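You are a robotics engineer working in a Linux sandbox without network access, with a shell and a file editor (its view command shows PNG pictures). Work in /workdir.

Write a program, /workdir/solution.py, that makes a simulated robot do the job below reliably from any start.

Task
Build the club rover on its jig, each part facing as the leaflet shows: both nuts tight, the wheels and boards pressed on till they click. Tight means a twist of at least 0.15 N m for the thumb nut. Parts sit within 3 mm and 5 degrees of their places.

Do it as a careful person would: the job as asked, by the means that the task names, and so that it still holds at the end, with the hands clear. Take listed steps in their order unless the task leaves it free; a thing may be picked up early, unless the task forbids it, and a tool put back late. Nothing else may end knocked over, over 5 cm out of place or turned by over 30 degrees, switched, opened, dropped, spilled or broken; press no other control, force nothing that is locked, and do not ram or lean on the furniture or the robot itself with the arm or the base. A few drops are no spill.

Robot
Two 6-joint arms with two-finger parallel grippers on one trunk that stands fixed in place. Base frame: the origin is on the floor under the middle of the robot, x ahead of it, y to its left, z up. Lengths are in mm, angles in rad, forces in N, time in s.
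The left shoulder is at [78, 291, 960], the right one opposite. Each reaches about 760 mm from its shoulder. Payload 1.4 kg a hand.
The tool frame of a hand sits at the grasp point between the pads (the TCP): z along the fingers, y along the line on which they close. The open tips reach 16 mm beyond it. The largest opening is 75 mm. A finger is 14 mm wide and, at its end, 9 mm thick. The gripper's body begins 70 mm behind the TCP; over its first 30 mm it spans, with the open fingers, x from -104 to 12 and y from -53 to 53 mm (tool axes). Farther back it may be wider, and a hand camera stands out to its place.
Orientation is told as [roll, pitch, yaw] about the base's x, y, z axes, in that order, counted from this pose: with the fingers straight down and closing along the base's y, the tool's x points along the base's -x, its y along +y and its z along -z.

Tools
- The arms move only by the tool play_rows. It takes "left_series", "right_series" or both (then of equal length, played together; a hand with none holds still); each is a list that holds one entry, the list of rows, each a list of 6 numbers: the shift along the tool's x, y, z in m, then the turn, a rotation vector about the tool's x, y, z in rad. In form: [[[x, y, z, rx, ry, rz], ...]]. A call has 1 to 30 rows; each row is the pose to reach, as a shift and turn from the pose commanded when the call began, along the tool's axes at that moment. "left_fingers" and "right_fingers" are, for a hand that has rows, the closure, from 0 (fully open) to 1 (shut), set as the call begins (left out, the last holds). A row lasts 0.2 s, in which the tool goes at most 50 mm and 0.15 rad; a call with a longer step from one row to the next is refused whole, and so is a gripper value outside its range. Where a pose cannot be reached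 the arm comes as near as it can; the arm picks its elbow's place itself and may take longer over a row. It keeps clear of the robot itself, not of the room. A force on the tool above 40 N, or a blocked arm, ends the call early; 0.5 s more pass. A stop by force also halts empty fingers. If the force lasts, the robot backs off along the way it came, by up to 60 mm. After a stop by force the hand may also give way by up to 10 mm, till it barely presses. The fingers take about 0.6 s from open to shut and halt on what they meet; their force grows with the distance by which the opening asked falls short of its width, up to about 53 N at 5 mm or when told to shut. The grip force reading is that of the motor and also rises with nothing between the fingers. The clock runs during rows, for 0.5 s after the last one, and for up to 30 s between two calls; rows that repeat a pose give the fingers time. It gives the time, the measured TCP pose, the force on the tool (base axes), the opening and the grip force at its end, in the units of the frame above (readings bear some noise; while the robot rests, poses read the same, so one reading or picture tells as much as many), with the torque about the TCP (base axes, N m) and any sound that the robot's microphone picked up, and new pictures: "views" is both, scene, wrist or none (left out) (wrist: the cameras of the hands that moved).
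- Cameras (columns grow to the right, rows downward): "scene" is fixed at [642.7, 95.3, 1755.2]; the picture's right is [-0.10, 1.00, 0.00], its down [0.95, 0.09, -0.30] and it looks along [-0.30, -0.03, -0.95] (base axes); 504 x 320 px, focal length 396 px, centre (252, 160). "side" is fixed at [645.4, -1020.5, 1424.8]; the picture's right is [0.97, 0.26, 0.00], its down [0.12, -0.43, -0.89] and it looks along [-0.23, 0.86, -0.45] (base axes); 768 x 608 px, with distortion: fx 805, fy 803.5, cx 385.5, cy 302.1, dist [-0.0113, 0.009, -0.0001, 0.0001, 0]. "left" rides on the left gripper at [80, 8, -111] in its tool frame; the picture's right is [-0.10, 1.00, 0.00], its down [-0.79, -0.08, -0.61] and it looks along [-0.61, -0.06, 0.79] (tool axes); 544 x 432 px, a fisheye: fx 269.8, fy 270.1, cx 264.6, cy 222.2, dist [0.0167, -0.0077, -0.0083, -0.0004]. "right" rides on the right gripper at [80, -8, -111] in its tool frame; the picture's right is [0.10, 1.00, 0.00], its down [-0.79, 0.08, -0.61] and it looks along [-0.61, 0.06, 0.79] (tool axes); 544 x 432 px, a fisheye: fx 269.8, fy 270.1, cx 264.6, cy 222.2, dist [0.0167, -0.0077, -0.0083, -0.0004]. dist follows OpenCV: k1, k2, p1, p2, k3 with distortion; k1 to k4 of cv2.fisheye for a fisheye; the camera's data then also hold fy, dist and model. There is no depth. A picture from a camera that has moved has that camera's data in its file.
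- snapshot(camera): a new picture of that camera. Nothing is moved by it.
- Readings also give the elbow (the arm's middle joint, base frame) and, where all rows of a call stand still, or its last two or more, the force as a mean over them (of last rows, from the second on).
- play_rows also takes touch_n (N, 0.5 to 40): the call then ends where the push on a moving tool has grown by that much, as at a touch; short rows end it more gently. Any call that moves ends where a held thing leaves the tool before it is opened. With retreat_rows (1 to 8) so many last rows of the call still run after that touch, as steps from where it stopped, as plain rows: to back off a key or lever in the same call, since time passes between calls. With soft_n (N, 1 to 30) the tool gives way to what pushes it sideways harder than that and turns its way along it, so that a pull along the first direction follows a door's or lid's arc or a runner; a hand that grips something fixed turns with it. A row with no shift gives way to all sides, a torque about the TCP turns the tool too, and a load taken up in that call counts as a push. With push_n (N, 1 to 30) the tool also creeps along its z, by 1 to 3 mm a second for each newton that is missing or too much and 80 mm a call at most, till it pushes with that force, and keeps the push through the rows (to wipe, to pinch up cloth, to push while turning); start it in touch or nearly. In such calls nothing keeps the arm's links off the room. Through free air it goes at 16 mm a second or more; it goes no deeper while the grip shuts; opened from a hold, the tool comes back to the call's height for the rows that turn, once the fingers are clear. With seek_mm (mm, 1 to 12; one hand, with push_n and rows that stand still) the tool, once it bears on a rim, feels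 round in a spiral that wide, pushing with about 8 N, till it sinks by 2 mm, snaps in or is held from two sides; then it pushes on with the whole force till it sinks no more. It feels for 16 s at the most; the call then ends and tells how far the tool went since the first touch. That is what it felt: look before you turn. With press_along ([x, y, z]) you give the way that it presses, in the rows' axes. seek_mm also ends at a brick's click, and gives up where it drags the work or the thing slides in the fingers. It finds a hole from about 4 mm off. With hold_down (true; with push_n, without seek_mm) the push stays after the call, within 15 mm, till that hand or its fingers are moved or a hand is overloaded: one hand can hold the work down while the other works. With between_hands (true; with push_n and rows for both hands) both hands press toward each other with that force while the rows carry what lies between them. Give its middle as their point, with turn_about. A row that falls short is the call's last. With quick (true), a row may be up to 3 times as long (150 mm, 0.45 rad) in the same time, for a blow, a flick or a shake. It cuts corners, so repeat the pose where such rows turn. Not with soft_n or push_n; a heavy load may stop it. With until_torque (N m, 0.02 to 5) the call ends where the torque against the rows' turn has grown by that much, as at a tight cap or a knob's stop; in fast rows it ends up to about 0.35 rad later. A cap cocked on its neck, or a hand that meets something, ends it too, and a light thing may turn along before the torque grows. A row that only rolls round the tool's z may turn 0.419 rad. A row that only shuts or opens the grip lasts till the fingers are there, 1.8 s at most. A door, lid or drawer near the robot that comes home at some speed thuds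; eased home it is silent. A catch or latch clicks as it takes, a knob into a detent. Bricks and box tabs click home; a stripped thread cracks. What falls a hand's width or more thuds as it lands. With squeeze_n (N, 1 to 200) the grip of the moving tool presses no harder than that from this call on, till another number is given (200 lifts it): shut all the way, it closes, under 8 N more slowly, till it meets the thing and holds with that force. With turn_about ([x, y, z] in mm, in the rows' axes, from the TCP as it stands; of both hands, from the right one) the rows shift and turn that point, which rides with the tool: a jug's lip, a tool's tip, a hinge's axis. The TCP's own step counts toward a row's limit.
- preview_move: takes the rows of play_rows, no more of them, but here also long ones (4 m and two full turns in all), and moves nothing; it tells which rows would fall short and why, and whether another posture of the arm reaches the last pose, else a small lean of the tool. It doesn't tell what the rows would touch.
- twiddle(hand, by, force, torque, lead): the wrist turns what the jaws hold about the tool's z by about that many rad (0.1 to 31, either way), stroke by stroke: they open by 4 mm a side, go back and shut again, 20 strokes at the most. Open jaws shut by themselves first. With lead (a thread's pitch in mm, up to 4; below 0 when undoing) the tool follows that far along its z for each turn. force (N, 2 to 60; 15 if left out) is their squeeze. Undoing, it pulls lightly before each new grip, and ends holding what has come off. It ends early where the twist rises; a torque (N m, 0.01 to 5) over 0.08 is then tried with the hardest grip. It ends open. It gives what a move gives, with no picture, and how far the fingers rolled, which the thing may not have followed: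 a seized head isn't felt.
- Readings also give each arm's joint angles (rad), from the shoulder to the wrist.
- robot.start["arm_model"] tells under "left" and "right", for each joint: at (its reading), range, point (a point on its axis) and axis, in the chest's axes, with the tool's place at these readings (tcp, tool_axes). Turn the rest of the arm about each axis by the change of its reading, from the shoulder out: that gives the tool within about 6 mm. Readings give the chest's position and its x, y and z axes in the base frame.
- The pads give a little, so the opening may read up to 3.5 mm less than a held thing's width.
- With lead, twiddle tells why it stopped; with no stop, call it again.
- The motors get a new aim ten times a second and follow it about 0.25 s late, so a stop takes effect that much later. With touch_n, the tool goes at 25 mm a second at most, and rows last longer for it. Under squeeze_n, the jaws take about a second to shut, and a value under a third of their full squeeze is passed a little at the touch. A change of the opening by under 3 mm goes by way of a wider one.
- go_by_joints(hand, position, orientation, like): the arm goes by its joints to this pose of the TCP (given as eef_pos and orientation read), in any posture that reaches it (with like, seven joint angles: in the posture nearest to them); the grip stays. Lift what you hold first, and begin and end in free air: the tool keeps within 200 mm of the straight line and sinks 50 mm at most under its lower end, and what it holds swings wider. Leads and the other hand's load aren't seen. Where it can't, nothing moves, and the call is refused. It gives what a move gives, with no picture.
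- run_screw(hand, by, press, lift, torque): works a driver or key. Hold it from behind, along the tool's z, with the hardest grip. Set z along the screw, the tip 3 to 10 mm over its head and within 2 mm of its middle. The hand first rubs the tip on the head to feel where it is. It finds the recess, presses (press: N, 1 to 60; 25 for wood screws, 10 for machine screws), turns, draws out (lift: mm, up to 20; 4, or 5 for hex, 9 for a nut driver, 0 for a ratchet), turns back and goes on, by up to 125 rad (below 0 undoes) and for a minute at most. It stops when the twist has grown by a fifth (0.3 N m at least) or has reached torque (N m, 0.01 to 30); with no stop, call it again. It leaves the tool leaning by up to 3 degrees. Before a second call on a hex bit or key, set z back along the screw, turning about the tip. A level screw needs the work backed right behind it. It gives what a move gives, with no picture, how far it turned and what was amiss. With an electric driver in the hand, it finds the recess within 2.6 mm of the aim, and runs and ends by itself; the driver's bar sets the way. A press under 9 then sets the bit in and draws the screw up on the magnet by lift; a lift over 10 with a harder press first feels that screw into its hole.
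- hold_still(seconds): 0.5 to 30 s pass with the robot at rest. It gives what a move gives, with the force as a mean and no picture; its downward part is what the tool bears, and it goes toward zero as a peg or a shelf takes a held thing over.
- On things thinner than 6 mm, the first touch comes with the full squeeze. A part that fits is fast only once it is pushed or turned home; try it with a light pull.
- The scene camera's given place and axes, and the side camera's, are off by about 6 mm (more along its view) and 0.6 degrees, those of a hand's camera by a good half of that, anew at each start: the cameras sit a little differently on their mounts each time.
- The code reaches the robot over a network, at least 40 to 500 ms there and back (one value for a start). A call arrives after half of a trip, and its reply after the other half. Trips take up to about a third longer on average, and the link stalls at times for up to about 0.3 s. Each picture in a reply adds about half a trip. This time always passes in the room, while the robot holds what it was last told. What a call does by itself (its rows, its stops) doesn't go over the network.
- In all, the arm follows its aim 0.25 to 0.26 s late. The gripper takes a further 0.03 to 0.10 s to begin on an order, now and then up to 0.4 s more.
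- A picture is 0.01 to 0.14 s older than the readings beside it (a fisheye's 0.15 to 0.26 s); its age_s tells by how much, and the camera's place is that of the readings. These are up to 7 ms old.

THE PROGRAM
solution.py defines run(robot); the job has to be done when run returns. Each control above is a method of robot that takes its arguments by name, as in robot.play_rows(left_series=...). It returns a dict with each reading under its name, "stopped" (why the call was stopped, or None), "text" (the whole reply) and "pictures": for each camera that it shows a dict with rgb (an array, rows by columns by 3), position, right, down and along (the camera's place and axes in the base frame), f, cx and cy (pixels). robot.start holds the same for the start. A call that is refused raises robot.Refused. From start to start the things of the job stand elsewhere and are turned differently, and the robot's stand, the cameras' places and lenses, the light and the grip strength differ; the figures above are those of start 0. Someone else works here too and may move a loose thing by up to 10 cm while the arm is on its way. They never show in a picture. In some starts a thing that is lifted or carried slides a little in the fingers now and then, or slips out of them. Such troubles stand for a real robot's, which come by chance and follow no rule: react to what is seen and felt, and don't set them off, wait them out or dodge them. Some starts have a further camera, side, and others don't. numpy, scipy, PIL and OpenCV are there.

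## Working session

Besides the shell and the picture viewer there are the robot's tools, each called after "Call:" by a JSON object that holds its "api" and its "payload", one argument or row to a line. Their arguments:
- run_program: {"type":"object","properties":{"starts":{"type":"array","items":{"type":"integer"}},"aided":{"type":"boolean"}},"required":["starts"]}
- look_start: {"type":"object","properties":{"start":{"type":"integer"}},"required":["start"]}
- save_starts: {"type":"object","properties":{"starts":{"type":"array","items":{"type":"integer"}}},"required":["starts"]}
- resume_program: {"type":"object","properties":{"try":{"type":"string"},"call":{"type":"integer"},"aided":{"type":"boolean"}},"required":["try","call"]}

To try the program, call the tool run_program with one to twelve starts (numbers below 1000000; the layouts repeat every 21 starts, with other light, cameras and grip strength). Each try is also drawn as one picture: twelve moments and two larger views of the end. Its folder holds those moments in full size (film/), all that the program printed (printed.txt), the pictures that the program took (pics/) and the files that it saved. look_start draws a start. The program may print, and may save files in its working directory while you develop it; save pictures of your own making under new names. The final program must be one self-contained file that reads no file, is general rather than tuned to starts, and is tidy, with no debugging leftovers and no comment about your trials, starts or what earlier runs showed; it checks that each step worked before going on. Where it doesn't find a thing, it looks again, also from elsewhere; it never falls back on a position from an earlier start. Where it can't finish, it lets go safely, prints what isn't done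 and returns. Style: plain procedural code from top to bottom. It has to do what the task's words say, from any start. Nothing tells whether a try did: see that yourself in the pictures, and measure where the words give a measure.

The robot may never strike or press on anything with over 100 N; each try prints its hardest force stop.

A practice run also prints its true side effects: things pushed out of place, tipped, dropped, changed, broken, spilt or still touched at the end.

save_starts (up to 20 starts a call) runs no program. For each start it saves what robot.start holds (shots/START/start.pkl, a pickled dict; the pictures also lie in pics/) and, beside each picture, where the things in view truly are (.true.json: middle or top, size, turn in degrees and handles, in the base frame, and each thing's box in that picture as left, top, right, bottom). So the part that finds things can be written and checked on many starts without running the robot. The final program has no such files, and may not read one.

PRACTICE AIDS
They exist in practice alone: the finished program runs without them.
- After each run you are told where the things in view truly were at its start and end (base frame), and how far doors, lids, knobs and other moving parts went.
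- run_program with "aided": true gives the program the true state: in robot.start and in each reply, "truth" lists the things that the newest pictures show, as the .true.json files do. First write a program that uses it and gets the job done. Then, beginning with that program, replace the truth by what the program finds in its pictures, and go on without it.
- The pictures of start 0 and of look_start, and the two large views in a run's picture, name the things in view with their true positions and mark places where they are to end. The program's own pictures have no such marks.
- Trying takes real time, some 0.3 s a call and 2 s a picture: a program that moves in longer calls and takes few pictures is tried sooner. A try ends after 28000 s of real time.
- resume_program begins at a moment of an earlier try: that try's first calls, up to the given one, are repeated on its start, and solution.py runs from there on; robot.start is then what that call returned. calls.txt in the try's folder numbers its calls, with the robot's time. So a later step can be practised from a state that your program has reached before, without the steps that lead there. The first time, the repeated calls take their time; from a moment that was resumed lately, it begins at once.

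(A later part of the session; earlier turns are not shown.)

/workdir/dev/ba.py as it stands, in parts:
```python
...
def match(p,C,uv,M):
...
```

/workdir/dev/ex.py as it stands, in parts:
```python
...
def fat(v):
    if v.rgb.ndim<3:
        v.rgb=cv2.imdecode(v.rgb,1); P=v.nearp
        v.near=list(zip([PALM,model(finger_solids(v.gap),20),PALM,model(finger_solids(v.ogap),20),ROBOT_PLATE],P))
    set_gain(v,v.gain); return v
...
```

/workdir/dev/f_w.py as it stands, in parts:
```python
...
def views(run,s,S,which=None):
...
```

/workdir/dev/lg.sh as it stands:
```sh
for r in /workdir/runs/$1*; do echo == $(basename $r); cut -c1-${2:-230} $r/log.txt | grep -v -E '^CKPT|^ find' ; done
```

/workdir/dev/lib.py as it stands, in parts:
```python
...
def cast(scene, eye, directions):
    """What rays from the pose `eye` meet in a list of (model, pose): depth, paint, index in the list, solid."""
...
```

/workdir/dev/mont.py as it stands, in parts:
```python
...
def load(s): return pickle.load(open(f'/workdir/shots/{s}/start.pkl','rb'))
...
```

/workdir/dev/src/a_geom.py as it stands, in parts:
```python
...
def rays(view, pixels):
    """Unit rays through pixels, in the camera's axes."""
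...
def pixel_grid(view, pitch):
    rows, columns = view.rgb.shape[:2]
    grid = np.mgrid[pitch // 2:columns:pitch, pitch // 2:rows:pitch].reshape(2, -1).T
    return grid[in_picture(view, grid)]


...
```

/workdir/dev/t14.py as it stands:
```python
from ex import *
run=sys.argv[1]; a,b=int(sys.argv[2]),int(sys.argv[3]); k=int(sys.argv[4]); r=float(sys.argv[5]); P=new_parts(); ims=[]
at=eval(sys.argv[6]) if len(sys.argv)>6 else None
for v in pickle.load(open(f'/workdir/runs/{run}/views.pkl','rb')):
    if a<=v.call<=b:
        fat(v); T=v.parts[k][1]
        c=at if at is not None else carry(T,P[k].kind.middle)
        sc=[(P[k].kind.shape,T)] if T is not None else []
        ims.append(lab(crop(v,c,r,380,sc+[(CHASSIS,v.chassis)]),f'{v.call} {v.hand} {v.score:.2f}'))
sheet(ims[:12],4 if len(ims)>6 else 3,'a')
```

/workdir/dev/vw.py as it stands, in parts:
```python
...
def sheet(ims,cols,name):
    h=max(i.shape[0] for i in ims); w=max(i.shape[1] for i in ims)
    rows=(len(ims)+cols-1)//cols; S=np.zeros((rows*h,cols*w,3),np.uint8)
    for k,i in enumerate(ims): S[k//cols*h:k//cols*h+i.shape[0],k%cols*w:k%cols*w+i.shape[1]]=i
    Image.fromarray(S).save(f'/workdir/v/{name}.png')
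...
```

```bash
cd /workdir; bash dev/lg.sh 045 210
```

```text
== 045_start231
 [anew 0.27 0.28 423 [ 3.12  2.16  2.62  0.01 -0.    0.  ]]leaflet [-50. 185.] -6 3.15 0.45
## battery holder left 57.5 cX t0@153 cY t0@0 1.3 t 69.5
 refit 0.59 [1.   0.61 2.18] True [ 0.1 -0.   0.2  0.  -0.  -0.3] close [0.9 0.4 0.3] gap 57.3 57.5
 grip 0.63 229 [ 0.1  0.1 -0.8  0.1 -0.6 -0.1]
 watch 370 0.1 [-0.7  0.6 -0.3] grip 0.59 366 [ 0.3  0.1 -0.3  0.  -0.1 -0. ]
  hover [ 1 -1] [ 0.4  0.5 -0.6] level [ 1.5 -1.9 -0.9] end [ 1.  -0.8 -1.3  0.7  0.8  0.1] True
  push 2.0 [ 0.8 -0.6 -1.3]
 END 0.64 [-0.2  0.2  0.5] chassis [-0.1 -0.3 -0. ] []
## left motor left 18.8 cX t5@90 cX t5@90 2.8 t 133.7
 refit 0.55 [0.99 0.55 2.25] True [-0.1 -0.3  0.1 -0.  -0.   0. ] close [ 0.9  0.3 -0.9] gap 17.8 18.8
 grip 0.4 127 [-0.9  0.3  0.  -0.5 -1.7 -0.4]
 watch 310 0.1 [-0.8  0.4 -0.3] grip 0.41 261 [ 0.1 -0.1  0.2 -0.1  1.4  0.1]
  hover [-1  1] [-0.3 -0.1 -2. ] level [-1.2  0.5  0.6] end [-0.5 -1.4 -1.2 -0.9 -0.7 -0.1] True
  push 2.0 [ 0.1 -1.5 -0.5]
 END 0.54 [-1.1  0.8  3.9] chassis [-0.1 -0.1 -0.1] []
## right motor right 18.8 cX t50@90 cX t50@90 2.6 t 169.6
 refit 0.58 [0.98 0.41 1.03] True [-0.1  0.2  0.2 -0.1  0.  -0.4] close [0.6 1.1 1. ] gap 17.5 18.8
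 grip 0.35 61 [-0.6 -0.3  0.4  0.4 -1.   0.3]
 watch 310 0.1 [ 0.8 -0.1 -0.5] grip 0.5 236 [ 0.8  0.4 -0.1  0.1  0.6 -0.5]
  hover [1 1] [0.4 0.6 0.1] level [ 0.9  0.2 -3.2] end [-0.1 -0.2 -2.7 -0.4  0.7  0.1] True
  push 2.0 [-0.1 -0.2 -2.9]
 END 0.58 [-0.8  0.8  1.6] chassis [-0.1 -0.1  0.2] []
## clamp left 22 cY t5@172 cY t6@141 2.9 t 212.1
 refit 0.49 [0.97 0.6  2.81] True [-0.2  0.  -0.1  0.3  0.  -0.1] close [-0.2 -0.4  0.5] gap 20.4 22
 grip 0.55 72 [ 0.3  0.1 -0.7 -0.   1.2 -0. ]
 watch 370 0.1 [-0.2  0.8 -0.5] grip 0.57 152 [ 0.1  0.2  0.4  0.4 -1.8 -0.1]
  hover [ 0.6 -0.1 13.4 -0.1 -0.2  0.1]  [-0.6 -1.   3. ]  True
  push 2.0 [ 0.  -0.9 -5.1]
 END 0.62 [-1.3  0.3  0.9] chassis [-0.2 -0.3  0.2] []
 closely left thumb nut [-287.   31.  757.] [0.73 2.43 1.33]
## left thumb nut left 22.7 cX t0@133 cX t0@95 1.1 t 260.1
 refit 0.7 [1.   0.67 2.22] True [ 0.  -0.2 -0.  -0.   0.   2.9] close [0.  0.7 0.6] gap 21.0 22.7
 grip 0.57 77 [-1.6 -0.2  1.3  0.1  2.5 -0.2]
 watch 370 0.0 [-0.5  0.8 -0.3] grip 0.57 164 [ 0.5 -0.6 -0.7  0.3  0.3 -0. ]
  hover [-0.6  0.6  7.1  0.   0.1 -0.1]  [-0.5 -0.7  3.2]  True
  push 2.0 [-0.2 -0.7  1.1]
 END 0.58 [3.6 0.5 0.9] chassis [-0.3 -0.5  0.3] []
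## tighten left cX t0@73 144 t 295.5
 [138 0.13 g21.6 z0.4] [138 0.15 g21.1 z-3.4] [138 0.10 g21.6 z-0.4] [138 0.06 g21.4 z-0.8] [138 0.09 g21.6 z-0.5] [138 -0.02 g21.5 z0.2] [138 0.16 g21.4 z-0.3] [138 0.13 g21.4 z0.0] [138 0.09 g21.4 z0.7] [138 
 watch 370 0.0 [-0.6  0.6 -0.5] END 0.64 [-1.7  0.2  3.4] chassis [-0.4 -0.2  0.5] []
 closely right thumb nut [-94. -11. 756.] [0.71 2.7  1.25]
## right thumb nut left 22.7 cX t5@111 cY t5@-42 1.3 t 499.0
 refit 0.73 [1.   0.77 2.38] True [-0.1 -0.2  0.1 -0.  -0.  -0.8] close [ 0.7 -0.6 -0.2] gap 21.3 22.7
 grip 0.73 72 [-1.9 -0.1  1.3  0.1  0.6 -0. ]
 watch 370 0.0 [-0.6  0.6 -0.5] grip 0.66 175 [ 1.2 -0.3 -1.9  0.   1.9  0.1]
  hover [-0.4  0.3  8.4  0.1 -0.2  0. ]  [-0.1  0.3  5.7]  [ 0.6 -0.6  6.3]  [0.1 0.8 5.9]  [ 1.3 -1.9  5.8]  [0.1 0.7 5.9]  False
 grip 0.66 169 [-0.2  0.4  0.4 -0.4  0.1  0. ]
  hover [-0.4 -0.5  9.1 -0.3 -0.1  0.1]  [-0.9 -0.4 -0.7]  True
  push 2.0 [ 0.1  0.7 -0.1]
 END 0.66 [3.4 0.4 3.4] chassis [-0.4 -0.2  0.3] []
## tighten left cX t10@113 144 t 554.7
 [138 0.10 g21.1 z0.7] [138 0.10 g21.9 z-4.1] [138 0.07 g21.2 z0.6] [138 0.09 g21.3 z-1.0] [138 0.08 g21.7 z0.5] [138 0.10 g21.0 z0.4] [138 0.17 g21.7 z0.1] [138 0.11 g21.0 z-0.7] [138 0.02 g21.5 z-0.6] [138 0.
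 watch 370 0.0 [ 0.1  0.8 -0.5] END 0.71 [-1.2  0.3  2.1] chassis [-0.  -0.5 -0. ] []
## left wheel left 56 cY t25@-14 cY t38@-47 1.5 t 741.7
 refit 0.75 [0.92 0.68 2.26] True [ 0.3 -0.2  0.3  0.5  0.2 -0. ] close [ 0.3 -1.   0.7] gap 53.8 56
 grip 0.65 207 [-1.8  0.2 -0.1 -0.1 -0.1  0.9]
 watch 260 0.6 [-0.1  0.8 -0.5] grip 0.66 234 [ 0.1 -0.5 -0.1  0.1 -0.2  0.5]
  hover [-9.2  0.3 -0.   0.2 -0.2 -0.1]  [-0.   0.3 -0.8]  True
 >> 329 ['heard: snap']   push 2.0 [ 2.4  0.2 -0.8] snap
 END 0.72 [0.6 1.2 1. ] chassis [ 0.3 -0.2 -0.6] ['snap']
## right wheel left 56 cY t27@25 cY t29@-30 1.9 t 773.4
 refit 0.76 [0.96 0.76 2.19] True [-0.1 -0.   0.4  0.1  0.   0. ] close [ 0.6  0.2 -0.2] gap 54.1 56
 grip 0.66 144 [ 1.   0.1  0.3 -0.2  2.3  1.3]
 watch 310 0.0 [-0.5  0.7 -0.5] grip 0.59 360 [-0.4 -0.3 -0.4 -0.2 -0.7  0.3]
  hover [ 9.2 -0.5 -2.4 -0.3  0.2 -0.1]  [-0.8  0.6  0.1]  True
 >> 353 ['heard: snap']   push 2.0 [-3.2  1.2  0.3] snap
 END 0.64 [-0.6  0.8  1.9] chassis [-0.1 -0.3  0.7] ['snap']
 closely controller [ 240. -170.  756.] [0.5  2.17 2.23]
## controller right 43.9 cY t29@30 cX t25@91 2.0 t 828.7
 refit 0.54 [1.   0.59 1.87] True [ 0.1  0.1 -0.3  0.3  0.1  0.1] close [-0.1  0.6  0.2] gap 42.9 43.9
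 grip 0.54 203 [-0.4 -0.2  0.9  0.4 -0.4  0.1]
 watch 310 0.2 [ 0.8 -0.  -0.5] grip 0.45 379 [ 0.7  0.3 -0.1  0.3  0.1 -0.1]
  hover [-0.7  0.3  8.1  0.1 -0.3  0.1]  [-1.2 -0.3  3.7]  [0.6 0.4 3.9]  [-1.8  0.3  3.9]  [0.4 0.4 4.3]  [0.9 1.5 3.9]  False
 grip 0.47 383 [-1.  -0.2  0.6 -0.1 -0.3  0.1]
  hover [ 0.3 -0.4  6.  -0.   0.3  0.1] >> 392 ['heard: snap']   [ 0.2  0.8 -1.8]  True

 END 0.59 [0.3 0.1 0.8] chassis [-0.1 -0.   0.5] ['snap']
 closely line sensor [ 109. -183.  751.] [0.26 1.07 1.87]
 closely line sensor [ 109. -184.  749.] [0.3  1.2  3.53]
 closely line sensor [ 109. -184.  749.] [0.43 1.61 2.79]
## line sensor right 36.0 cY t8@107 LOOSE 4.5 6.0 t 909.2
 refit 0.35 [1.   0.35 0.97] True [ 0.8  0.6 -1.3  7.1 -0.4 -0. ] close [-0.  -1.  -0.2] gap 32.2 36.0
 grip 0.54 172 [ 1.2 -1.2  2.  -1.4  1.1  1.5]
 grip 0.65 172 [-0.1  0.   0.2 -0.2 -0.1  0.1]
 closely line sensor [140. -84. 764.] [0.55 2.2  2.56]
## line sensor left 28.7 cY t15@0 cY t15@1 1.2 t 969.7
 refit 0.57 [1.   0.68 2.19] True [ 0.1  0.1  0.2 -0.   0.   0. ] close [ 0.7 -0.4  0.4] gap 27.8 28.7
 grip 0.61 133 [ 0.1  0.3 -0.6 -0.3 -0.8 -0.2]
 watch 310 0.1 [-0.6  0.6 -0.5] grip 0.57 333 [-0.1 -0.6  0.6  0.3  0.8  0.4]
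  hover [-0.4 -0.2  6.5  0.3  0.2 -0.2]  [-0.3  0.2 -0.3]  True
 >> 444 ['heard: snap']   push 2.0 [-0.3  0.2 -1.8] snap
 END 0.6 [0.3 0.3 0.4] chassis [-0.6  0.4  0.6] ['snap']
## sonar right 26.0 cY t43@16 LOOSE 4.5 4.8 t 1003.0
 refit 0.58 [0.81 0.59 2.15] True [-0.1 -0.2 -0.1 -0.  -0.   0. ] close [-0.3  0.4  0.9] gap 23.8 26.0
 grip 0.54 170 [-4.   0.9 -0.3  4.  -1.   6.5]
 grip 0.4 168 [ 0.4 -0.2 -0.9  0.3 -0.1  0.3]
 closely sonar [ 114. -110.  761.] [0.45 1.65 1.68]
## sonar right 21.0 cX t10@90 cX t55@145 6.8 t 1047.9
 refit 0.45 [1.   0.61 2.3 ] True [-0.   0.  -0.1 -0.   0.   0. ] close [-0.4 -0.1  0.6] gap 19.5 21.0
## over to 13.4 cZ t51@18 cY t10@1
 grip 0.51 205 [-1.  -0.1  1.1 -0.4 -0.4 -0.1]
 offered 0.54 109 [ 1.7 -0.2  0.3 -0.6  0.2  0.4]
 offered 0.58 108 [ 0.6 -0.5 -0.5 -1.  -0.5 -0.7]
 close [ 1.  -0.7  1. ] gap 11.9 13.4
 grip 0.57 143 [-0.3 -0.  -0.1  0.9  0.2  0.3]
 grip 0.5 143 [ 0.5  0.  -0.8 -0.4  0.6 -0.3]
 watch 310 0.1 [-0.2  0.8 -0.5] grip 0.44 456 [ 0.5 -0.2 -0.9 -0.1  0.   0.1]
  hover [-0.4 -0.6  9.9  0.3  0.1  0. ]  [ 0.3 -0.6  4.6]  True
  push 4.0 [ 0.5 -1.4  2.4]  push 7.5 [ 0.5 -2.2  1.5] >> 504 ['heard: snap']   push 10.5 [-0.  -1.4 -2.2] snap
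 END 0.45 [-0.4  0.2  0.5] chassis [-0.5  0.4  0.6] ['snap']
DONE [('battery ', np.True_), ('left mot', np.True_), ('right mo', np.True_), ('clamp', np.True_), ('left thu', np.True_), ('right th', np.True_), ('left whe', True), ('right wh', True), ('controll', True), ('l
== 045_start234
leaflet [-35. 175.] -2 2.84 0.33
 closely controller [ 164. -164.  760.] [0.38 1.82 2.69]
## battery holder left 32.0 cY t30@153 cX t30@90 2.6 t 103.0
 refit 0.55 [1.   0.54 1.72] True [ 0.  -0.   0.2 -0.  -0.  -0. ] close [ 0.7 -0.8  0.3] gap 31.0 32.0
 grip 0.55 228 [ 0.4  0.6 -0.3  0.6  0.1 -1.7]
 watch 310 0.0 [-0.7 -0.4 -0.5] [anew 0.32 0.3 1432 [-0.55 -1.5  -3.53 -0.   -0.01  0.  ]] grip 0.52 423 [-1.5  0.5  0.9 -0.  -0.4 -0.3]
  hover [-1 -1] [ 0.5 -2.  -6. ] level [-1.1 -0.8  1.2] end [-0.5 -0.6 -2.2  0.4 -0.7 -0.3] True
  push 2.0 [-1.6 -0.8 -1.9]
 END 0.57 [-0.3  0.   0.7] chassis [-0.1 -0.1 -0. ] []
## left motor left 18.8 cX t30@90 cX t30@90 2.5 t 179.4
 refit 0.58 [1.   0.64 2.08] True [-0.1  0.1 -0.1  0.   0.  -0. ] close [0.3 1.2 0.8] gap 17.6 18.8
 grip 0.43 73 [11.3  0.4  4.2  0.  19.4 -0. ]
 watch 370 0.1 [-0.8 -0.2 -0.5] grip 0.5 285 [ 1.8 -0.8 10.3  1.6 14.5  0.2]
  hover [1 1] [ 1.2 -2.6 -5.4] level [ 0.5 -0.6 -2.2] end [-0.1 -1.5 -1.  -0.5 -0.2  0.3] True
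  push 2.0 [-0.3 -1.8 -1. ]
 END 0.51 [-0.9  0.4  3.7] chassis [ 0.3 -0.2 -0.5] []
## right motor right 18.8 cX t0@68 cX t0@120 1.5 t 220.2
 refit 0.54 [1.   0.52 2.05] True [-0.2  0.3 -0.3 -0.  -0.  -0.3] close [-1.  -0.5 -0.3] gap 17.4 18.8
 grip 0.46 217 [3.  0.2 0.1 0.4 4.  0.6]
 watch 370 0.1 [-0.2  0.9 -0.3] grip 0.38 372 [-3.5 -0.4 -0.2  0.2 -0.5  0.2]
  hover [1 1] [ 0.8  0.3 -2.2] level [ 0.6  1.1 -0.6] end [-0.8 -0.8 -0.9 -1.4  0.5 -0. ] True
  push 2.0 [-0.8 -1.5 -0.5]
 END 0.49 [-1.6  0.8  0.6] chassis [ 0.3 -0.1 -0.5] []
## clamp left 22 cY t50@179 cY t63@34 6.0 t 264.0
 refit 0.49 [1.   0.48 2.31] True [ 0.5 -0.3  0.6 -0.2 -0.  -0.2] close [-0.8  0.4 -0.1] gap 20.5 22
## over to 22 cY t82@-149 cY t15@179
 grip 0.8 23 [-0.2  0.1  0.1  0.2  0.7  0. ]
 offered 0.4 126 [-1.9 -0.5  3.1 -1.3  1.8 -0.2]
 offered 0.4 103 [ 1.7  0.8 -0.5 -0.1 -0.5  0.1]
 close [ 0.  -0.6  0.4] gap 20.2 22
 grip 0.4 47 [-0.5 -0.6 -0.4  0.  -0.2  0.6]
 grip 0.55 45 [ 0.9  0.6 -0.8 -0.1  0.4  0.1]
 watch 310 0.0 [ 0.3  0.8 -0.5] grip 0.47 137 [-0.5  1.1  0.3 -0.1  0.9 -0.2]
  hover [ 0.5 -0.1 12.7 -0.1 -0.3  0.1]  [0.9 0.2 6.6]  True
  push 2.0 [ 1.1 -0.  -0.8]
 END 0.61 [-1.   0.9  0.7] chassis [ 0.4  0.1 -0.6] []
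 closely left thumb nut [-357.  -10.  756.] [0.66 1.71 1.26]
## left thumb nut left 24.0 cX t55@124 LOOSE 4.5 4.5 t 353.7
 refit 0.68 [1.   0.73 1.85] True [-0.3 -0.1  0.1 -3.6 -1.6  0.6] close [ 0.6 -0.1 -1. ] gap 21.8 24.0
 grip 0.73 31 [-1.9  0.1 -0.7 -0.8 -3.1 -2.2]
 grip 0.48 33 [ 0.  -0.   0.1 -0.1 -0.2  0.2]
 closely left thumb nut [  10. -130.  757.] [0.67 2.49 1.08]
 closely left thumb nut [  11. -125.  757.] [0.66 2.67 1.25]
## left thumb nut right 22.7 cY t25@177 cY t25@164 1.6 t 412.8
 refit 0.67 [1.   0.7  2.09] True [ 0.2 -0.1  0.1 -0.  -0.   2.5] close [ 0.4 -0.1 -0.2] gap 21.2 22.7
 grip 0.6 83 [2.2 0.3 2.6 0.1 1.6 0. ]
 watch 370 0.4 [ 0.5  0.7 -0.5] grip 0.55 133 [ 0.5  0.4 -1.9 -0.1  1.   0. ]
  hover [ 1.4 -0.7  6.5 -0.1 -0.3  0.1]  [ 2.5 -1.1  1.1]  True
  push 2.0 [ 2.2 -0.8  0.6]
 END 0.59 [3.9 0.3 3.6] chassis [ 0.5  0.1 -0.2] []
## tighten right cX t35@-132 138 t 455.3
 [132 0.14 g21.0 z0.6] [132 0.08 g21.6 z1.6] [132 0.08 g21.2 z-1.4] [132 0.12 g21.6 z0.4] [132 0.14 g21.4 z-1.0] [132 0.10 g21.2 z-0.0] [132 0.11 g21.7 z-0.6] [132 0.14 g21.1 z-1.8] [132 0.08 g21.3 z-1.6] [132 
 watch 310 0.0 [-0.1  0.8 -0.5] END 0.42 [-1.   0.5  2.3] chassis [ 0.1 -0.3  0.4] []
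 closely right thumb nut [-343. -122.  756.] [0.71 2.16 1.39]
## right thumb nut left 22.7 cX t40@134 cX t40@90 2.0 t 662.0
 refit 0.71 [1.   0.64 1.82] True [-0.1 -0.1  0.1 -0.   0.   0. ] close [-0.6  0.   1.1] gap 21.5 22.7
 grip 0.7 64 [ 0.3 -0.1  1.6  0.2  1.4 -0. ]
 watch 310 0.2 [-0.7 -0.5 -0.5] [anew 0.29 0.23 1373 [-1.87  6.02 -5.26  0.01 -0.    0.01]] grip 0.56 145 [-1.2  0.3  0.3 -0.1 -0.5  0. ]
  hover [ 0.  -0.4  8.1 -0.1  0.1 -0. ]  [-0.3 -0.5  2.5]  True
  push 2.0 [ 0.1 -0.2  0.5]
 END 0.63 [4.3 0.3 2.5] chassis [ 0.  -0.3  0.1] []
## tighten right cY t15@-150 144 t 707.0
 [138 0.08 g21.1 z0.3] [138 0.02 g21.6 z-0.9] [138 0.05 g21.5 z0.1] [138 0.09 g21.6 z-1.2] [138 0.06 g21.5 z-0.7] [138 0.12 g21.1 z-0.8] [138 0.09 g21.5 z0.2] [138 0.08 g21.1 z-0.2] [138 0.10 g21.6 z-2.1] [138 
 watch 370 0.0 [ 0.3  0.8 -0.5] END 0.61 [-1.   0.3  2.6] chassis [-0.  -0.2  0.3] []
## left wheel left 16 cX t49@91 cX t45@90 7.6 t 886.2
 refit 0.74 [0.93 0.7  0.72] True [-0.2  0.7 -0.3  0.5  0.4  0.1] close [-0.4 -0.3 -1.3] gap 15.3 16
 grip 0.65 71 [-0.5 -0.7 -0.5  0.7  0.2 -0.9]
 watch 370 0.1 [-0.8 -0.3 -0.5] grip 0.69 199 [-0.   0.9 -0.2  0.   0.5 -0.2]
  hover [-10.9  -0.1   0.4  -0.   -0.1   0.1]  [-2.3  0.4  0.8]  True
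  push 2.0 [ 5.   0.8 -0.1] >> 376 ['heard: snap']   push 3.5 [ 5.9  0.5 -0.1] snap
 >> 377 ['heard: pop']  >> 378 ['heard: snap']  [anew 0.31 0.3 1332 [ 0.47  1.06 -0.01  0.   -0.   -0.  ]] END 0.69 [-0.2  1.5  0.7] chassis [ 0.3  0.1 -0.4] ['snap', 'pop', 'snap']
## right wheel right 56 cY t20@174 cY t25@-145 1.4 t 929.2
 refit 0.66 [0.94 0.6  1.76] True [-0.   0.   0.3 -1.3  0.2  0.1] close [ 0.6 -0.5 -0.1] gap 54.6 56
 grip 0.6 190 [ 1.   0.2 -0.2 -0.4  0.6 -0.1]
 watch 310 0.1 [ 0.5  0.7 -0.5] grip 0.66 358 [-1.   0.5  0.6 -0.5 -0.2  0.1]
  hover [11.  -0.6 -0.6 -0.5 -0.1  0.2]  [3.9 1.7 0.2]  [ 3.5  0.3 -1.4]  [ 3.5  0.3 -1.4]  [ 3.4  0.2 -1.4]  [3.6 0.8 2.1]  True
 >> 403 ['heard: snap']   push 2.0 [-2.9 -0.2 -0.6] snap
 END 0.6 [0.2 1.2 1.1] chassis [-0.2  0.5 -0.4] ['snap']
 closely controller [ 161. -158.  757.] [0.37 1.63 3.14]
## controller right 43.9 cY t16@60 cX t5@89 1.4 t 988.3
 refit 0.4 [1.   0.64 1.91] True [ 0.1  0.7 -0.5  2.1 -0.4  0.3] close [ 0.6 -0.5 -0.5] gap 42.9 43.9
 grip 0.57 173 [ 0.7  0.1 -0.7 -2.2  1.3  0.4]
 watch 370 0.0 [ 0.1  0.9 -0.3] grip 0.42 376 [-3.2 -0.2 -0.4 -0.7  0.1  0.2]
  hover [-0.2 -0.1  4.1 -0.   0.1 -0. ] >> 431 ['heard: snap']   [ 0.6 -1.  -0.8]  True

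 END 0.53 [0.7 0.4 0.3] chassis [-0.1 -0.1  0.2] ['snap']
## line sensor right 28.7 cY t5@174 cY t5@179 1.0 t 1026.0
 refit 0.63 [1.   0.67 1.98] True [ 0.1  0.1 -0.1 -0.  -0.  -0.1] close [0.2 0.  0.8] gap 28.1 28.7
 grip 0.56 119 [ 0.8 -0.1  0.4  0.  -0.7  0.6]
 watch 310 0.1 [ 0.2  0.8 -0.5] grip 0.55 326 [-1.8  0.7  1.7  0.4  0.6  0. ]
  hover [ 0.4 -0.1  8.3  0.1 -0.1  0.1]  [-0.7 -0.6  3.7]  [-0.6  0.1  3.3]  [-0.5  0.9  3.7]  [-1.1 -2.   3.8]  [-0.5  1.2  3.3]  False
 grip 0.56 328 [ 1.3 -0.5 -0.5  0.8  0.3  0. ]
  hover [-0.3  0.2  7.6  0.3  0.1  0.1]  [-0.7  0.1  4.4]  [-0.6  0.1  4.6]  [-0.4  1.6  4.3]  [-1.  -0.4  4.6]  [-0.6  1.9  4.2]  False
 grip 0.54 322 [-0.   0.   0.2  0.3  0.3  0. ]
  hover [-1.1  0.5  7.7 -0.1  0.1 -0.1]  [-0.6  0.5  4. ]  [-0.2  1.2  3.9]  [-1.8  0.   4. ]  [-1.7 -1.2  4.5]  [-1.   1.5  4.1]  False
 grip 0.54 326 [ 0.1  0.1 -0.2  0.3  0.1 -0.1]
  hover [ 0.3 -1.1  7.5  0.3  0.   0.1]  [-0.1 -0.4  4.7]  [0.1 0.1 4.6]  [-0.9  0.3  4.5]  [-0.8 -2.1  4.6]  [-0.5  0.5  4.8]  False
 grip 0.54 327 [-0.1  0.   0.   0.1 -0.1 -0. ]
  hover [ 1.5  0.5  6.7  0.1 -0.2 -0. ]  [-0.1  1.   4.4]  [-0.1 -0.5  4.4]  [-1.6  1.6  4.1]  [-2.  -0.8  4.7]  [-1.5  1.6  4.3]  False
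 grip 0.51 327 [-0.   0.   0.1  0.1  0.   0. ]
  hover [-2.8 -0.5 11.7 -0.   0.7  0.1]  [-0.9  1.1  4.9]  [-0.6 -0.4  4.4]  [-0.6  1.1  4.2]  [-0.6 -1.5  4. ]  [-0.7  1.6  4.4]  False
 grip 0.53 325 [ 0.1 -0.  -0.1  0.  -0.1 -0. ]
  hover [-1.5  0.4  7.8  0.1 -0.1  0. ]  [-1.5 -0.2  4. ]  [-1.6  0.4  4.2]  [-1.4  1.9  4.2]  [-1.6 -0.6  4.3]  [-0.9  2.4  4.6]  False
 grip 0.53 326 [ 0.   0.1 -0.1  0.  -0.1 -0.2]
  hover [ 1.9 -0.2  6.1 -0.   0.1 -0.1]  [ 0.8 -1.3  4.8]  [-0.5 -0.2  4.5]  [-0.9  0.5  4.5]  [-1.1 -2.2  4.6]  [-0.7  0.7  4.8]  False
the line sensor does not go in; trying again
 grip 0.57 117 [ 0.2 -0.1 -0.9 -0.4 -1.1  0.1]
 closely line sensor [143. -85. 764.] [0.66 2.25 2.61]
## line sensor left 28.7 cY t5@150 cY t5@178 1.0 t 1196.7
 refit 0.67 [1.   0.67 1.37] True [-0. -0. -0. -0. -0. -0.] close [ 0.   0.9 -0.7] gap 27.7 28.7
 grip 0.57 126 [-0.1  0.3 -0.3 -0.1 -1.2 -1. ]
 watch 310 0.4 [-0.6 -0.7 -0.3] grip 0.46 335 [ 0.3 -0.3  0.3 -0.3  0.5 -0. ]
  hover [ 1.2  0.9  7.6  0.1  0.1 -0.2]  [ 0.2 -0.1  0.6]  True
 >> 571 ['heard: snap']   push 2.0 [-0.3  0.  -0.9] snap
 END 0.42 [0.9 0.5 0.8] chassis [-0.1 -0.3  0. ] ['snap']
## sonar right 15.8 cY t21@-2 cZ t50@-116 8.7 t 1234.3
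 refit 0.58 [1.   0.63 1.59] True [-0.3 -0.7 -0.1  0.   0.   0.5] >> 580 ['the right forearm leant on something, up to 5 N']  >> 581 ['the right forearm leant on something, up to 5 N']  close [-0.  -1.1 -0.4] g
the sonar is not between the fingers; trying again
 closely sonar [248. 177. 746.] [0.57 1.91 1.55]
## sonar right 15.8 cY t31@-154 cX t32@-113 11.8 t 1266.2
 [anew 0.3 0.3 687 [ 1.69  1.88 -0.04  0.   -0.   -0.  ]] refit 0.55 [1.   0.55 1.59] True [-0.   0.   0.1  0.  -0.  -0. ] close [-0.   1.1  0.8] gap 13.6 15.8
## over to 13.4 cY t73@149 cY t20@180
 grip 0.38 163 [ 3.4 -0.3  2.9 -0.2 13.4  1.5]
the left arm finds no clear way; trying again
 grip 0.36 135 [-2.  -0.8 -1.1  1.2  3.9 -0.2]
 closely sonar [ 113. -112.  757.] [0.37 0.38 1.8 ]
 closely sonar [ 113. -115.  757.] [0.43 0.77 4.69]
## sonar left 15.8 cX t45@55 cZ t72@64 7.1 t 1325.3
 refit 0.41 [1.   0.57 0.45] True [-0.1 -0.  -0.2 -0.  -0.   0. ] close [-0.7 -0.7 -0.1] gap 14.2 15.8
## over to 13.4 cY t55@-128 cY t55@180
 grip 0.5 151 [ 0.4  0.1  0.7 -0.3  0.3  0.2]
 offered 0.56 91 [-1.5  0.7  1.1  0.3  0.9  0.2]
 offered 0.51 82 [-1.3 -1.1  0.   0.5  0.5 -0.6]
 close [ 0.1 -0.7 -0.2] gap 11.5 13.4
 grip 0.47 63 [ 0.2  0.8 -1.  -0.6 -0.3 -0.1]
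 grip 0.5 63 [ 0.7  0.1 -1.1  0.3  1.3 -0.1]
 watch 260 0.0 [ 0.5  0.7 -0.5] [anew 0.32 0.32 1375 [ 1.19  0.5  -0.85  0.   -0.    0.  ]] grip 0.49 351 [-0.3  0.7 -1.6 -0.  -0.3 -0.9]
  hover [-0.   0.   9.2  0.2  0.1  0. ]  [-1.3 -0.2  5.5]  True
  push 4.0 [-1.6  0.3  4.4]  push 7.4 [-1.4 -0.2  3.4]
 grip 0.45 366 [ 1.1 -0.5  0.1  0.4 -0.1 -0.2]
 grip 0.48 365 [ 0.3 -0.  -0.  -0.1  0.1 -0.1]
  hover [-0.4  0.3  8.8  0.2  0.1 -0.3]  [0.8 0.7 4.4]  True
  push 4.0 [1.2 0.8 2. ]  push 7.5 [ 1.9  0.6 -0.5]
 [anew 0.32 0.31 1359 [ 0.61  0.62  0.34  0.   -0.   -0.  ]] grip 0.48 361 [-0.3  0.1  0.2 -0.   0.1  0.3]
 END 0.48 [2.6 0.6 1.9] chassis [ 0.5 -0.1 -0.2] []
## sonar left 45.1 cX t29@90 cX t30@90 0.9 t 1417.9
 refit 0.53 [0.99 0.53 1.66] True [-0.2 -0.4  0.  -1.4 -0.8 -0. ] close [-1.   0.7  0.7] gap 43.4 45.1
  push 4.0 [-0.3 -1.   1.4]  push 7.5 [-0.8 -2.1  0.4] >> 681 ['heard: snap']   push 10.5 [-1.4 -2.4 -2.3] snap
 END 0.52 [-1.   0.8  2.6] chassis [-0.4  0.1  0.2] ['snap']
DONE [('battery ', np.True_), ('left mot', np.True_), ('right mo', np.True_), ('clamp', np.True_), ('left thu', np.True_), ('right th', np.True_), ('left whe', True), ('right wh', True), ('controll', True), ('l
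```

View /workdir/runs/045_start234/film.png

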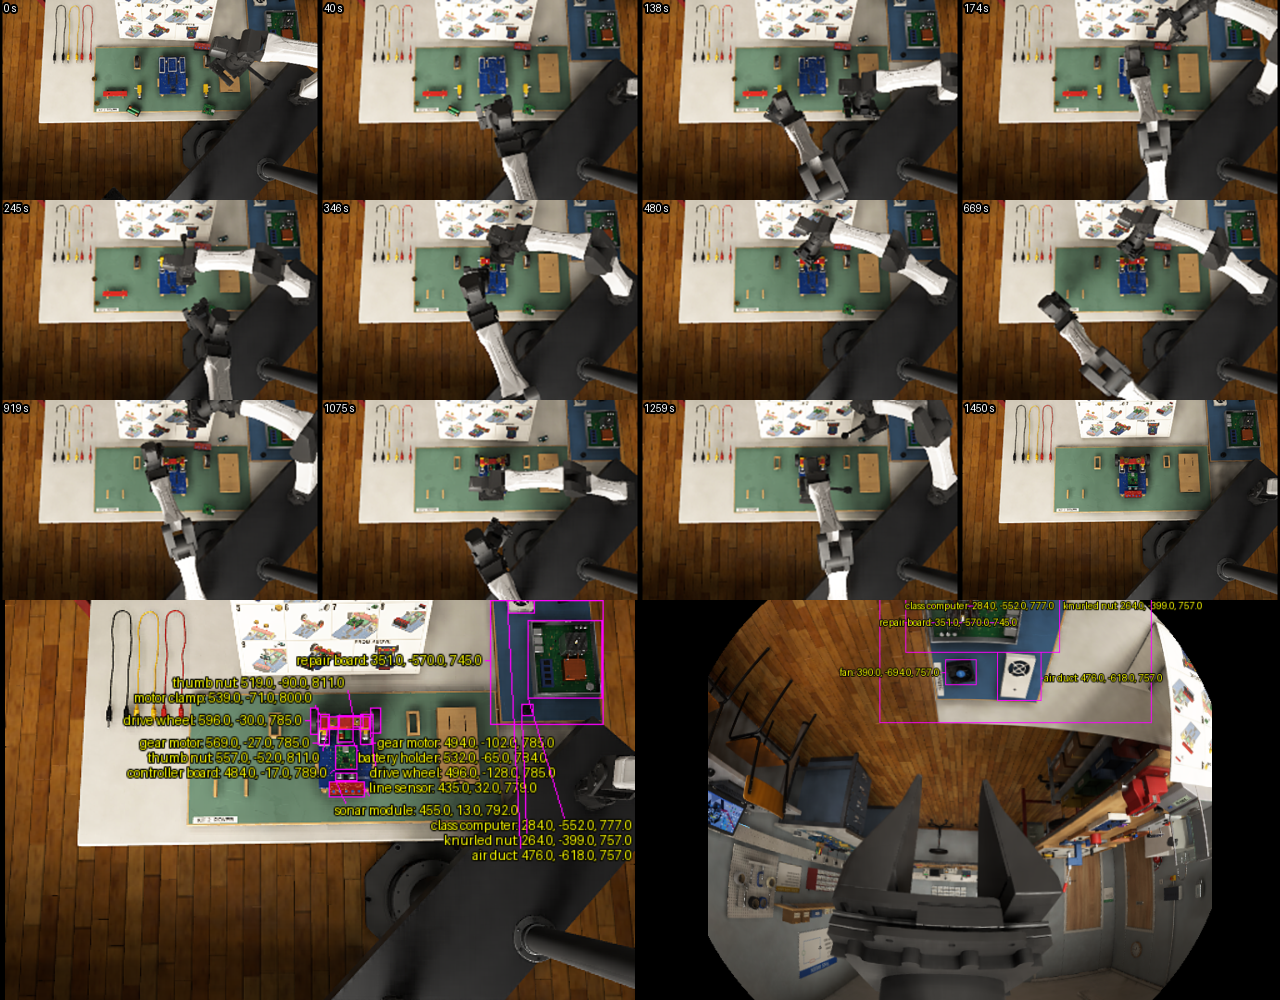

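```bash
cd /workdir/dev; export OMP_NUM_THREADS=1 OPENBLAS_NUM_THREADS=1; cat > sm.py <<'E'
import sys,glob,re
for r in sorted(glob.glob(f'/workdir/runs/{sys.argv[1]}*')):
    print('==',r.split('/')[-1]); out=[]; cur=''
    for l in open(r+'/log.txt'):
        l=l.rstrip()
        notes=[m for m in re.findall(r">> \d+ \[.*?\]",l) if 'heard: snap' not in m or 'pop' in m]
        if l.startswith('##'):
            if 'over to' in l: cur+=' OVER'+l[10:]
            else: out.append(cur); cur=re.sub(r'\.\d$','',l[3:]).replace('thumb ','').replace(' holder','')
        elif l.startswith(' closely'): cur+=' c'
        elif l.startswith('  hover'): cur+=' +' if 'True' in l[-8:] else ' -'
        elif l.startswith(' END') or ' END ' in l: cur+=' END'+re.sub(r'\s+',' ',re.search(r'END (\S+ \[.*?\])',l).group(1)).replace('[ ','[')
        elif l.startswith('  push') or l.startswith(' >>') and 'push' in l: cur+=' p'+re.findall(r'push (\S+)',l)[-1]
        elif l.startswith(' [') and 'TIGHT' in l: cur+=' '+''.join('S' if 'STOP' in s else '.' for s in re.findall(r'\[\d+ .*?\]',l))+l[l.index('TIGHT')+5:].split(' t ')[0]
        g=re.search(r'grip (\S+) \d+ \[(.*?)\]',l)
        if g:
            v=[abs(float(x)) for x in g.group(2).split()]
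            if max(v[:3])>4.5 or max(v[3:])>7 or float(g.group(1))<.33: cur+=f' slid({g.group(1)},{max(v[:3])},{max(v[3:])})'
        for n in notes: cur+=' '+n[:110]
        m=re.search(r'((the|a|no) [a-z][^\]]*; trying again)|GAVE UP.*|Traceback.*|^\w*Error.*',l)
        if m: cur+=' !!'+m.group(0)[:140]
        if l.startswith('DONE'): cur+='\nDONE '+''.join('1' if 'True' in x else '0' for x in l.split('),'))+l[l.rindex(' t '):]
    print('\n'.join(out+[cur]))
E
python3 sm.py 045_start234; cat tr.py; python3 tr.py 045_start234 576 586
```

```text
== 045_start234
 c
battery left 32.0 cY t30@153 cX t30@90 2.6 t 103 + p2.0 END0.57 [-0.3 0. 0.7]
left motor left 18.8 cX t30@90 cX t30@90 2.5 t 179 slid(0.43,11.3,19.4) slid(0.5,10.3,14.5) + p2.0 END0.51 [-0.9 0.4 3.7]
right motor right 18.8 cX t0@68 cX t0@120 1.5 t 220 + p2.0 END0.49 [-1.6 0.8 0.6]
clamp left 22 cY t50@179 cY t63@34 6.0 t 264 OVER 22 cY t82@-149 cY t15@179 + p2.0 END0.61 [-1. 0.9 0.7] c
left nut left 24.0 cX t55@124 LOOSE 4.5 4.5 t 353 c c
left nut right 22.7 cY t25@177 cY t25@164 1.6 t 412 + p2.0 END0.59 [3.9 0.3 3.6]
tighten right cX t35@-132 138 t 455 ................SS 6.1 >> 256 ['stopped in row 10 (right hand): the torque grew by the amount asked; the commanded pose is now the me >> 259 ['stopped in row 3 (right hand): the torque grew by the amount asked; the commanded pose is now the mea END0.42 [-1. 0.5 2.3] c
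right nut left 22.7 cX t40@134 cX t40@90 2.0 t 662 + p2.0 END0.63 [4.3 0.3 2.5]
tighten right cY t15@-150 144 t 707 ...............SS 6.1 >> 346 ['stopped in row 17 (right hand): the torque grew by the amount asked; the commanded pose is now the me >> 349 ['stopped in row 3 (right hand): the torque grew by the amount asked; the commanded pose is now the mea END0.61 [-1. 0.3 2.6]
left wheel left 16 cX t49@91 cX t45@90 7.6 t 886 + p3.5 END0.69 [-0.2 1.5 0.7] >> 377 ['heard: pop']
right wheel right 56 cY t20@174 cY t25@-145 1.4 t 929 + p2.0 END0.6 [0.2 1.2 1.1] c
controller right 43.9 cY t16@60 cX t5@89 1.4 t 988 + END0.53 [0.7 0.4 0.3]
line sensor right 28.7 cY t5@174 cY t5@179 1.0 t 1026 - - - - - - - - !!the line sensor does not go in; trying again c
line sensor left 28.7 cY t5@150 cY t5@178 1.0 t 1196 + p2.0 END0.42 [0.9 0.5 0.8]
sonar right 15.8 cY t21@-2 cZ t50@-116 8.7 t 1234 >> 580 ['the right forearm leant on something, up to 5 N'] >> 581 ['the right forearm leant on something, up to 5 N'] !!the sonar is not between the fingers; trying again c
sonar right 15.8 cY t31@-154 cX t32@-113 11.8 t 1266 OVER 13.4 cY t73@149 cY t20@180 slid(0.38,3.4,13.4) !!the left arm finds no clear way; trying again c c
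sonar left 15.8 cX t45@55 cZ t72@64 7.1 t 1325 OVER 13.4 cY t55@-128 cY t55@180 + p7.4 + p7.5 END0.48 [2.6 0.6 1.9]
sonar left 45.1 cX t29@90 cX t30@90 0.9 t 1417 p10.5 END0.52 [-1. 0.8 2.6]
DONE 11111111111 t 1449.8
from ex import *
T=pickle.load(open(f'/workdir/runs/{sys.argv[1]}/trace.pkl','rb')); a,b=int(sys.argv[2]),int(sys.argv[3]); ref=None
for e in T:
    if a<=e.n<=b:
        if ref is None or ref.hand!=e.hand or apart(ref.actual,e.actual)[0]>90: ref=e; print('ref',e.hand,e.actual[:3,3].round(1),show(e.actual))
        print(e.n,f'{e.t:.0f}',e.who[:34].ljust(34),'at',rel(e.actual,ref.actual),'free',(e.free-e.actual)[:3,3].round(1),'cmd',(e.cmd-e.actual)[:3,3].round(1),'g',e.gap,'F',e.w[:3].round(0))
ref right [242.3 190.1 803.6] cY t21@0
578 1247 travel<travel_to<pick              at [0. 0. 0. 0. 0. 0.] free [ 1.6 -0.8 -5.6] cmd [ 0.9 -2.1 -7.5] g 29.6 F [ 2. -1.  1.]
580 1249 creep<close_on<pick                at [  1.6  -0.4 -21.5   0.4   1.1   0.6] free [ 6.5 -2.6 -5.7] cmd [  7.2  -4.1 -10.1] g 29.6 F [ 6. -9.  3.]
581 1251 creep<hover<close_on               at [  7.4  -2.  -36.9   0.3   0.8   0.6] free [ 5.8 -1.1 -3.3] cmd [  9.5  -4.2 -10.1] g 29.6 F [-1. -1.  3.]
582 1252 creep<hover<close_on               at [ 12.   -4.  -40.6  -0.7   0.2   0.7] free [1.2 0.9 0.4] cmd [ 7.6 -2.7 -7.8] g 29.6 F [ 1. -3.  2.]
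583 1253 creep<hover<close_on               at [ 13.2  -4.2 -40.6  -1.1  -0.1   0.7] free [0.  1.1 0.4] cmd [ 6.9 -2.1 -7.6] g 29.6 F [ 1. -3.  2.]
584 1255 stay<close_on<pick                 at [ 13.2  -4.1 -40.5  -1.1  -0.1   0.6] free [0.  0.5 0.1] cmd [ 6.9 -2.3 -7.7] g 19.9 F [ 0. -2.  2.]
ref left [ 29.3 -92.4 826.5] cY t4@178
585 1256 stay<recover<set_back              at [0. 0. 0. 0. 0. 0.] free [-0.6  0.  -0.1] cmd [2.5 0.8 3.8] g 57.8 F [-2.  8. -1.]
ref right [255.5 186.1 763.1] cY t21@-2
586 1257 stay<recover<set_back              at [0. 0. 0. 0. 0. 0.] free [-0.1  0.4  0.1] cmd [ 6.8 -2.3 -7.7] g 26.2 F [ 0. -2.  2.]
```

```bash
cd /workdir/dev; export OMP_NUM_THREADS=1 OPENBLAS_NUM_THREADS=1; python3 t14.py 045_start234 440 500 9 45
```

```text
(no output)
```

View /workdir/v/a.png

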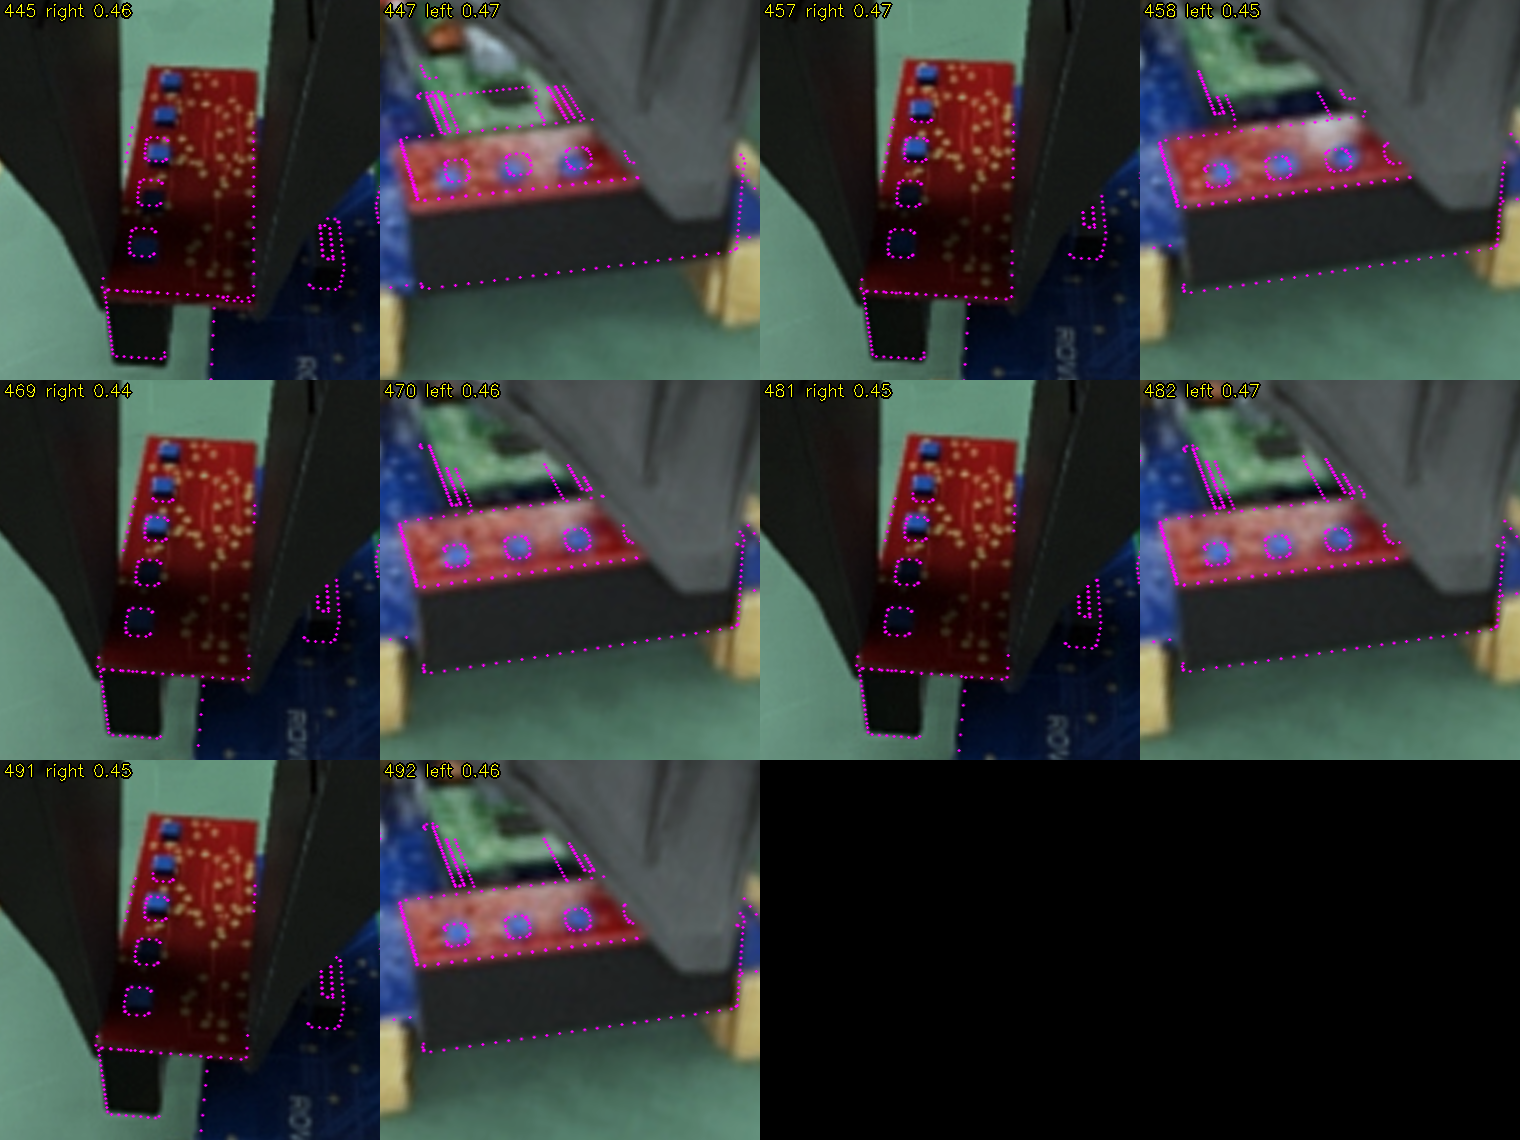

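```bash
cd /workdir/dev; export OMP_NUM_THREADS=1 OPENBLAS_NUM_THREADS=1; cat > st.py <<'E'
import glob,re,sys,numpy as np,collections
D=collections.defaultdict(list)
for r in sorted(glob.glob('/workdir/runs/0[3-9]*')+glob.glob('/workdir/runs/1*')):
    if int(r.split('/')[-1][:3])<int(sys.argv[1]): continue
    for f in (r+'/log.txt',r+'/printed.txt'):
        try: L=open(f).read().split('\n')
        except: continue
        k=None
        for l in L:
            if l.startswith('## ') and 'over to' not in l: k=re.sub('left |right ','',re.match(r'## (\D*)',l).group(1)).strip()
            if l.startswith('  hover') and 'level' not in l:
                l=re.sub(r">> \d+ \[.*?\]",'',l)
                P=[np.array(x.split(),float) for x in re.findall(r'\[(.*?)\]',l)]
                if len(P)>1 and len(P[0])==6: D[k].append((r.split('/')[-1],P[0],P[1:],'True' in l[-7:]))
for k,v in D.items():
    print(k,len(v),'success at step',collections.Counter(len(P) if ok else 0 for _,_,P,ok in v))
    if k in sys.argv[2:]:
        print(' in :',' '.join(f'({P[-1][0]:.1f},{P[-1][1]:.1f})' for _,_,P,ok in v if ok))
        print(' 1st miss:',' '.join(f'({P[0][0]:.1f},{P[0][1]:.1f})' for _,_,P,ok in v if len(P)>1))
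        print(' drift',np.mean([P[0][:2]-h[:2] for _,h,P,ok in v if len(P)>1] or [0],0),np.std([P[0][:2]-h[:2] for _,h,P,ok in v if len(P)>1] or [0],0))
E
python3 st.py 35 "line sensor" controller sonar "thumb nut"; cat > t30.py <<'E'
from ex import *
ims=[]
for v in pickle.load(open('/workdir/runs/045_start234/views.pkl','rb')):
    if v.call in (445,447,577,579,28):
        fat(v); im=np.clip(v.rgb*v.gain*2.2,0,255).astype(np.uint8); U=pixel_grid(v,4); _,_,th,_=cast(v.near[:2],v.pose,rays(v,U))
        for u in U[th==0]: im[u[1],u[0]]=(255,0,255)
        for u in U[th==1]: im[u[1],u[0]]=(0,255,255)
        ims.append(lab(up(im[::-1,::-1][:330,90:450].copy(),2),f'{v.call} {v.hand}'))
sheet(ims[:3],3,'a')
E
python3 t30.py
```

```text
controller 12 success at step Counter({1: 6, 0: 5, 2: 1})
 in : (0.5,-0.1) (0.6,-0.7) (-0.2,0.1) (0.7,-0.9) (-0.3,-0.9) (0.2,0.8) (0.6,-1.0)
 1st miss: (-0.6,12.9) (0.0,-0.3) (-0.6,-0.5) (0.5,0.2) (0.6,2.0) (-1.2,-0.3)
 drift [-0.2  -0.15] [0.8660254  0.60484158]
line sensor 18 success at step Counter({0: 8, 1: 6, 3: 1, 2: 1, 5: 1, 4: 1})
 in : (-7.4,-0.1) (3.0,1.9) (3.1,-3.9) (-0.6,0.7) (7.0,-6.0) (-1.9,0.3) (0.5,0.1) (0.6,0.1) (-0.3,0.2) (0.2,-0.1)
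 1st miss: (-0.5,-1.5) (0.1,-0.4) (2.7,-2.6) (-0.5,-0.5) (-0.7,-0.6) (-0.7,0.1) (-0.6,0.5) (-0.1,-0.4) (-0.1,1.0) (-0.9,1.1) (-1.5,-0.2) (0.8,-1.3)
 drift [-0.25       -0.45833333] [1.12212596 1.20655041]
sonar 33 success at step Counter({0: 21, 1: 11, 13: 1})
 in : (-2.5,0.7) (-0.1,-0.1) (-0.5,0.3) (-0.0,-0.9) (0.8,-0.3) (0.4,0.5) (-0.9,1.0) (0.4,0.2) (0.1,-0.9) (0.3,-0.6) (-1.3,-0.2) (0.8,0.7)
 1st miss: (0.5,0.2) (0.5,1.0) (-0.8,0.2) (-1.1,0.7) (-0.3,-0.2) (0.8,-0.7) (-0.9,2.4) (-0.7,0.1) (-0.2,0.1) (-0.2,-0.3) (1.0,0.8) (0.9,-1.3) (-0.3,0.7) (-0.2,1.1) (-0.7,-0.0) (0.1,-0.9) (0.3,-0.7) (-0.5,-0.1) (-0.3,-0.9) (-0.0,-0.9) (0.5,0.1) (1.1,-1.2)
 drift [-0.02727273 -0.04090909] [0.83947051 0.81389026]
clamp 4 success at step Counter({1: 4})
thumb nut 9 success at step Counter({1: 6, 2: 1, 4: 1, 0: 1})
 in : (0.6,-1.6) (0.6,-1.7) (-0.3,0.2) (1.0,-0.3) (-0.5,-0.7) (-0.9,-0.4) (2.5,-1.1) (-0.3,-0.5)
 1st miss: (1.2,-1.9) (0.8,-0.7) (-0.1,0.3)
 drift [ 0.66666667 -0.43333333] [0.32998316 0.61282588]
wheel 9 success at step Counter({1: 5, 0: 1, 3: 1, 4: 1, 5: 1})
```

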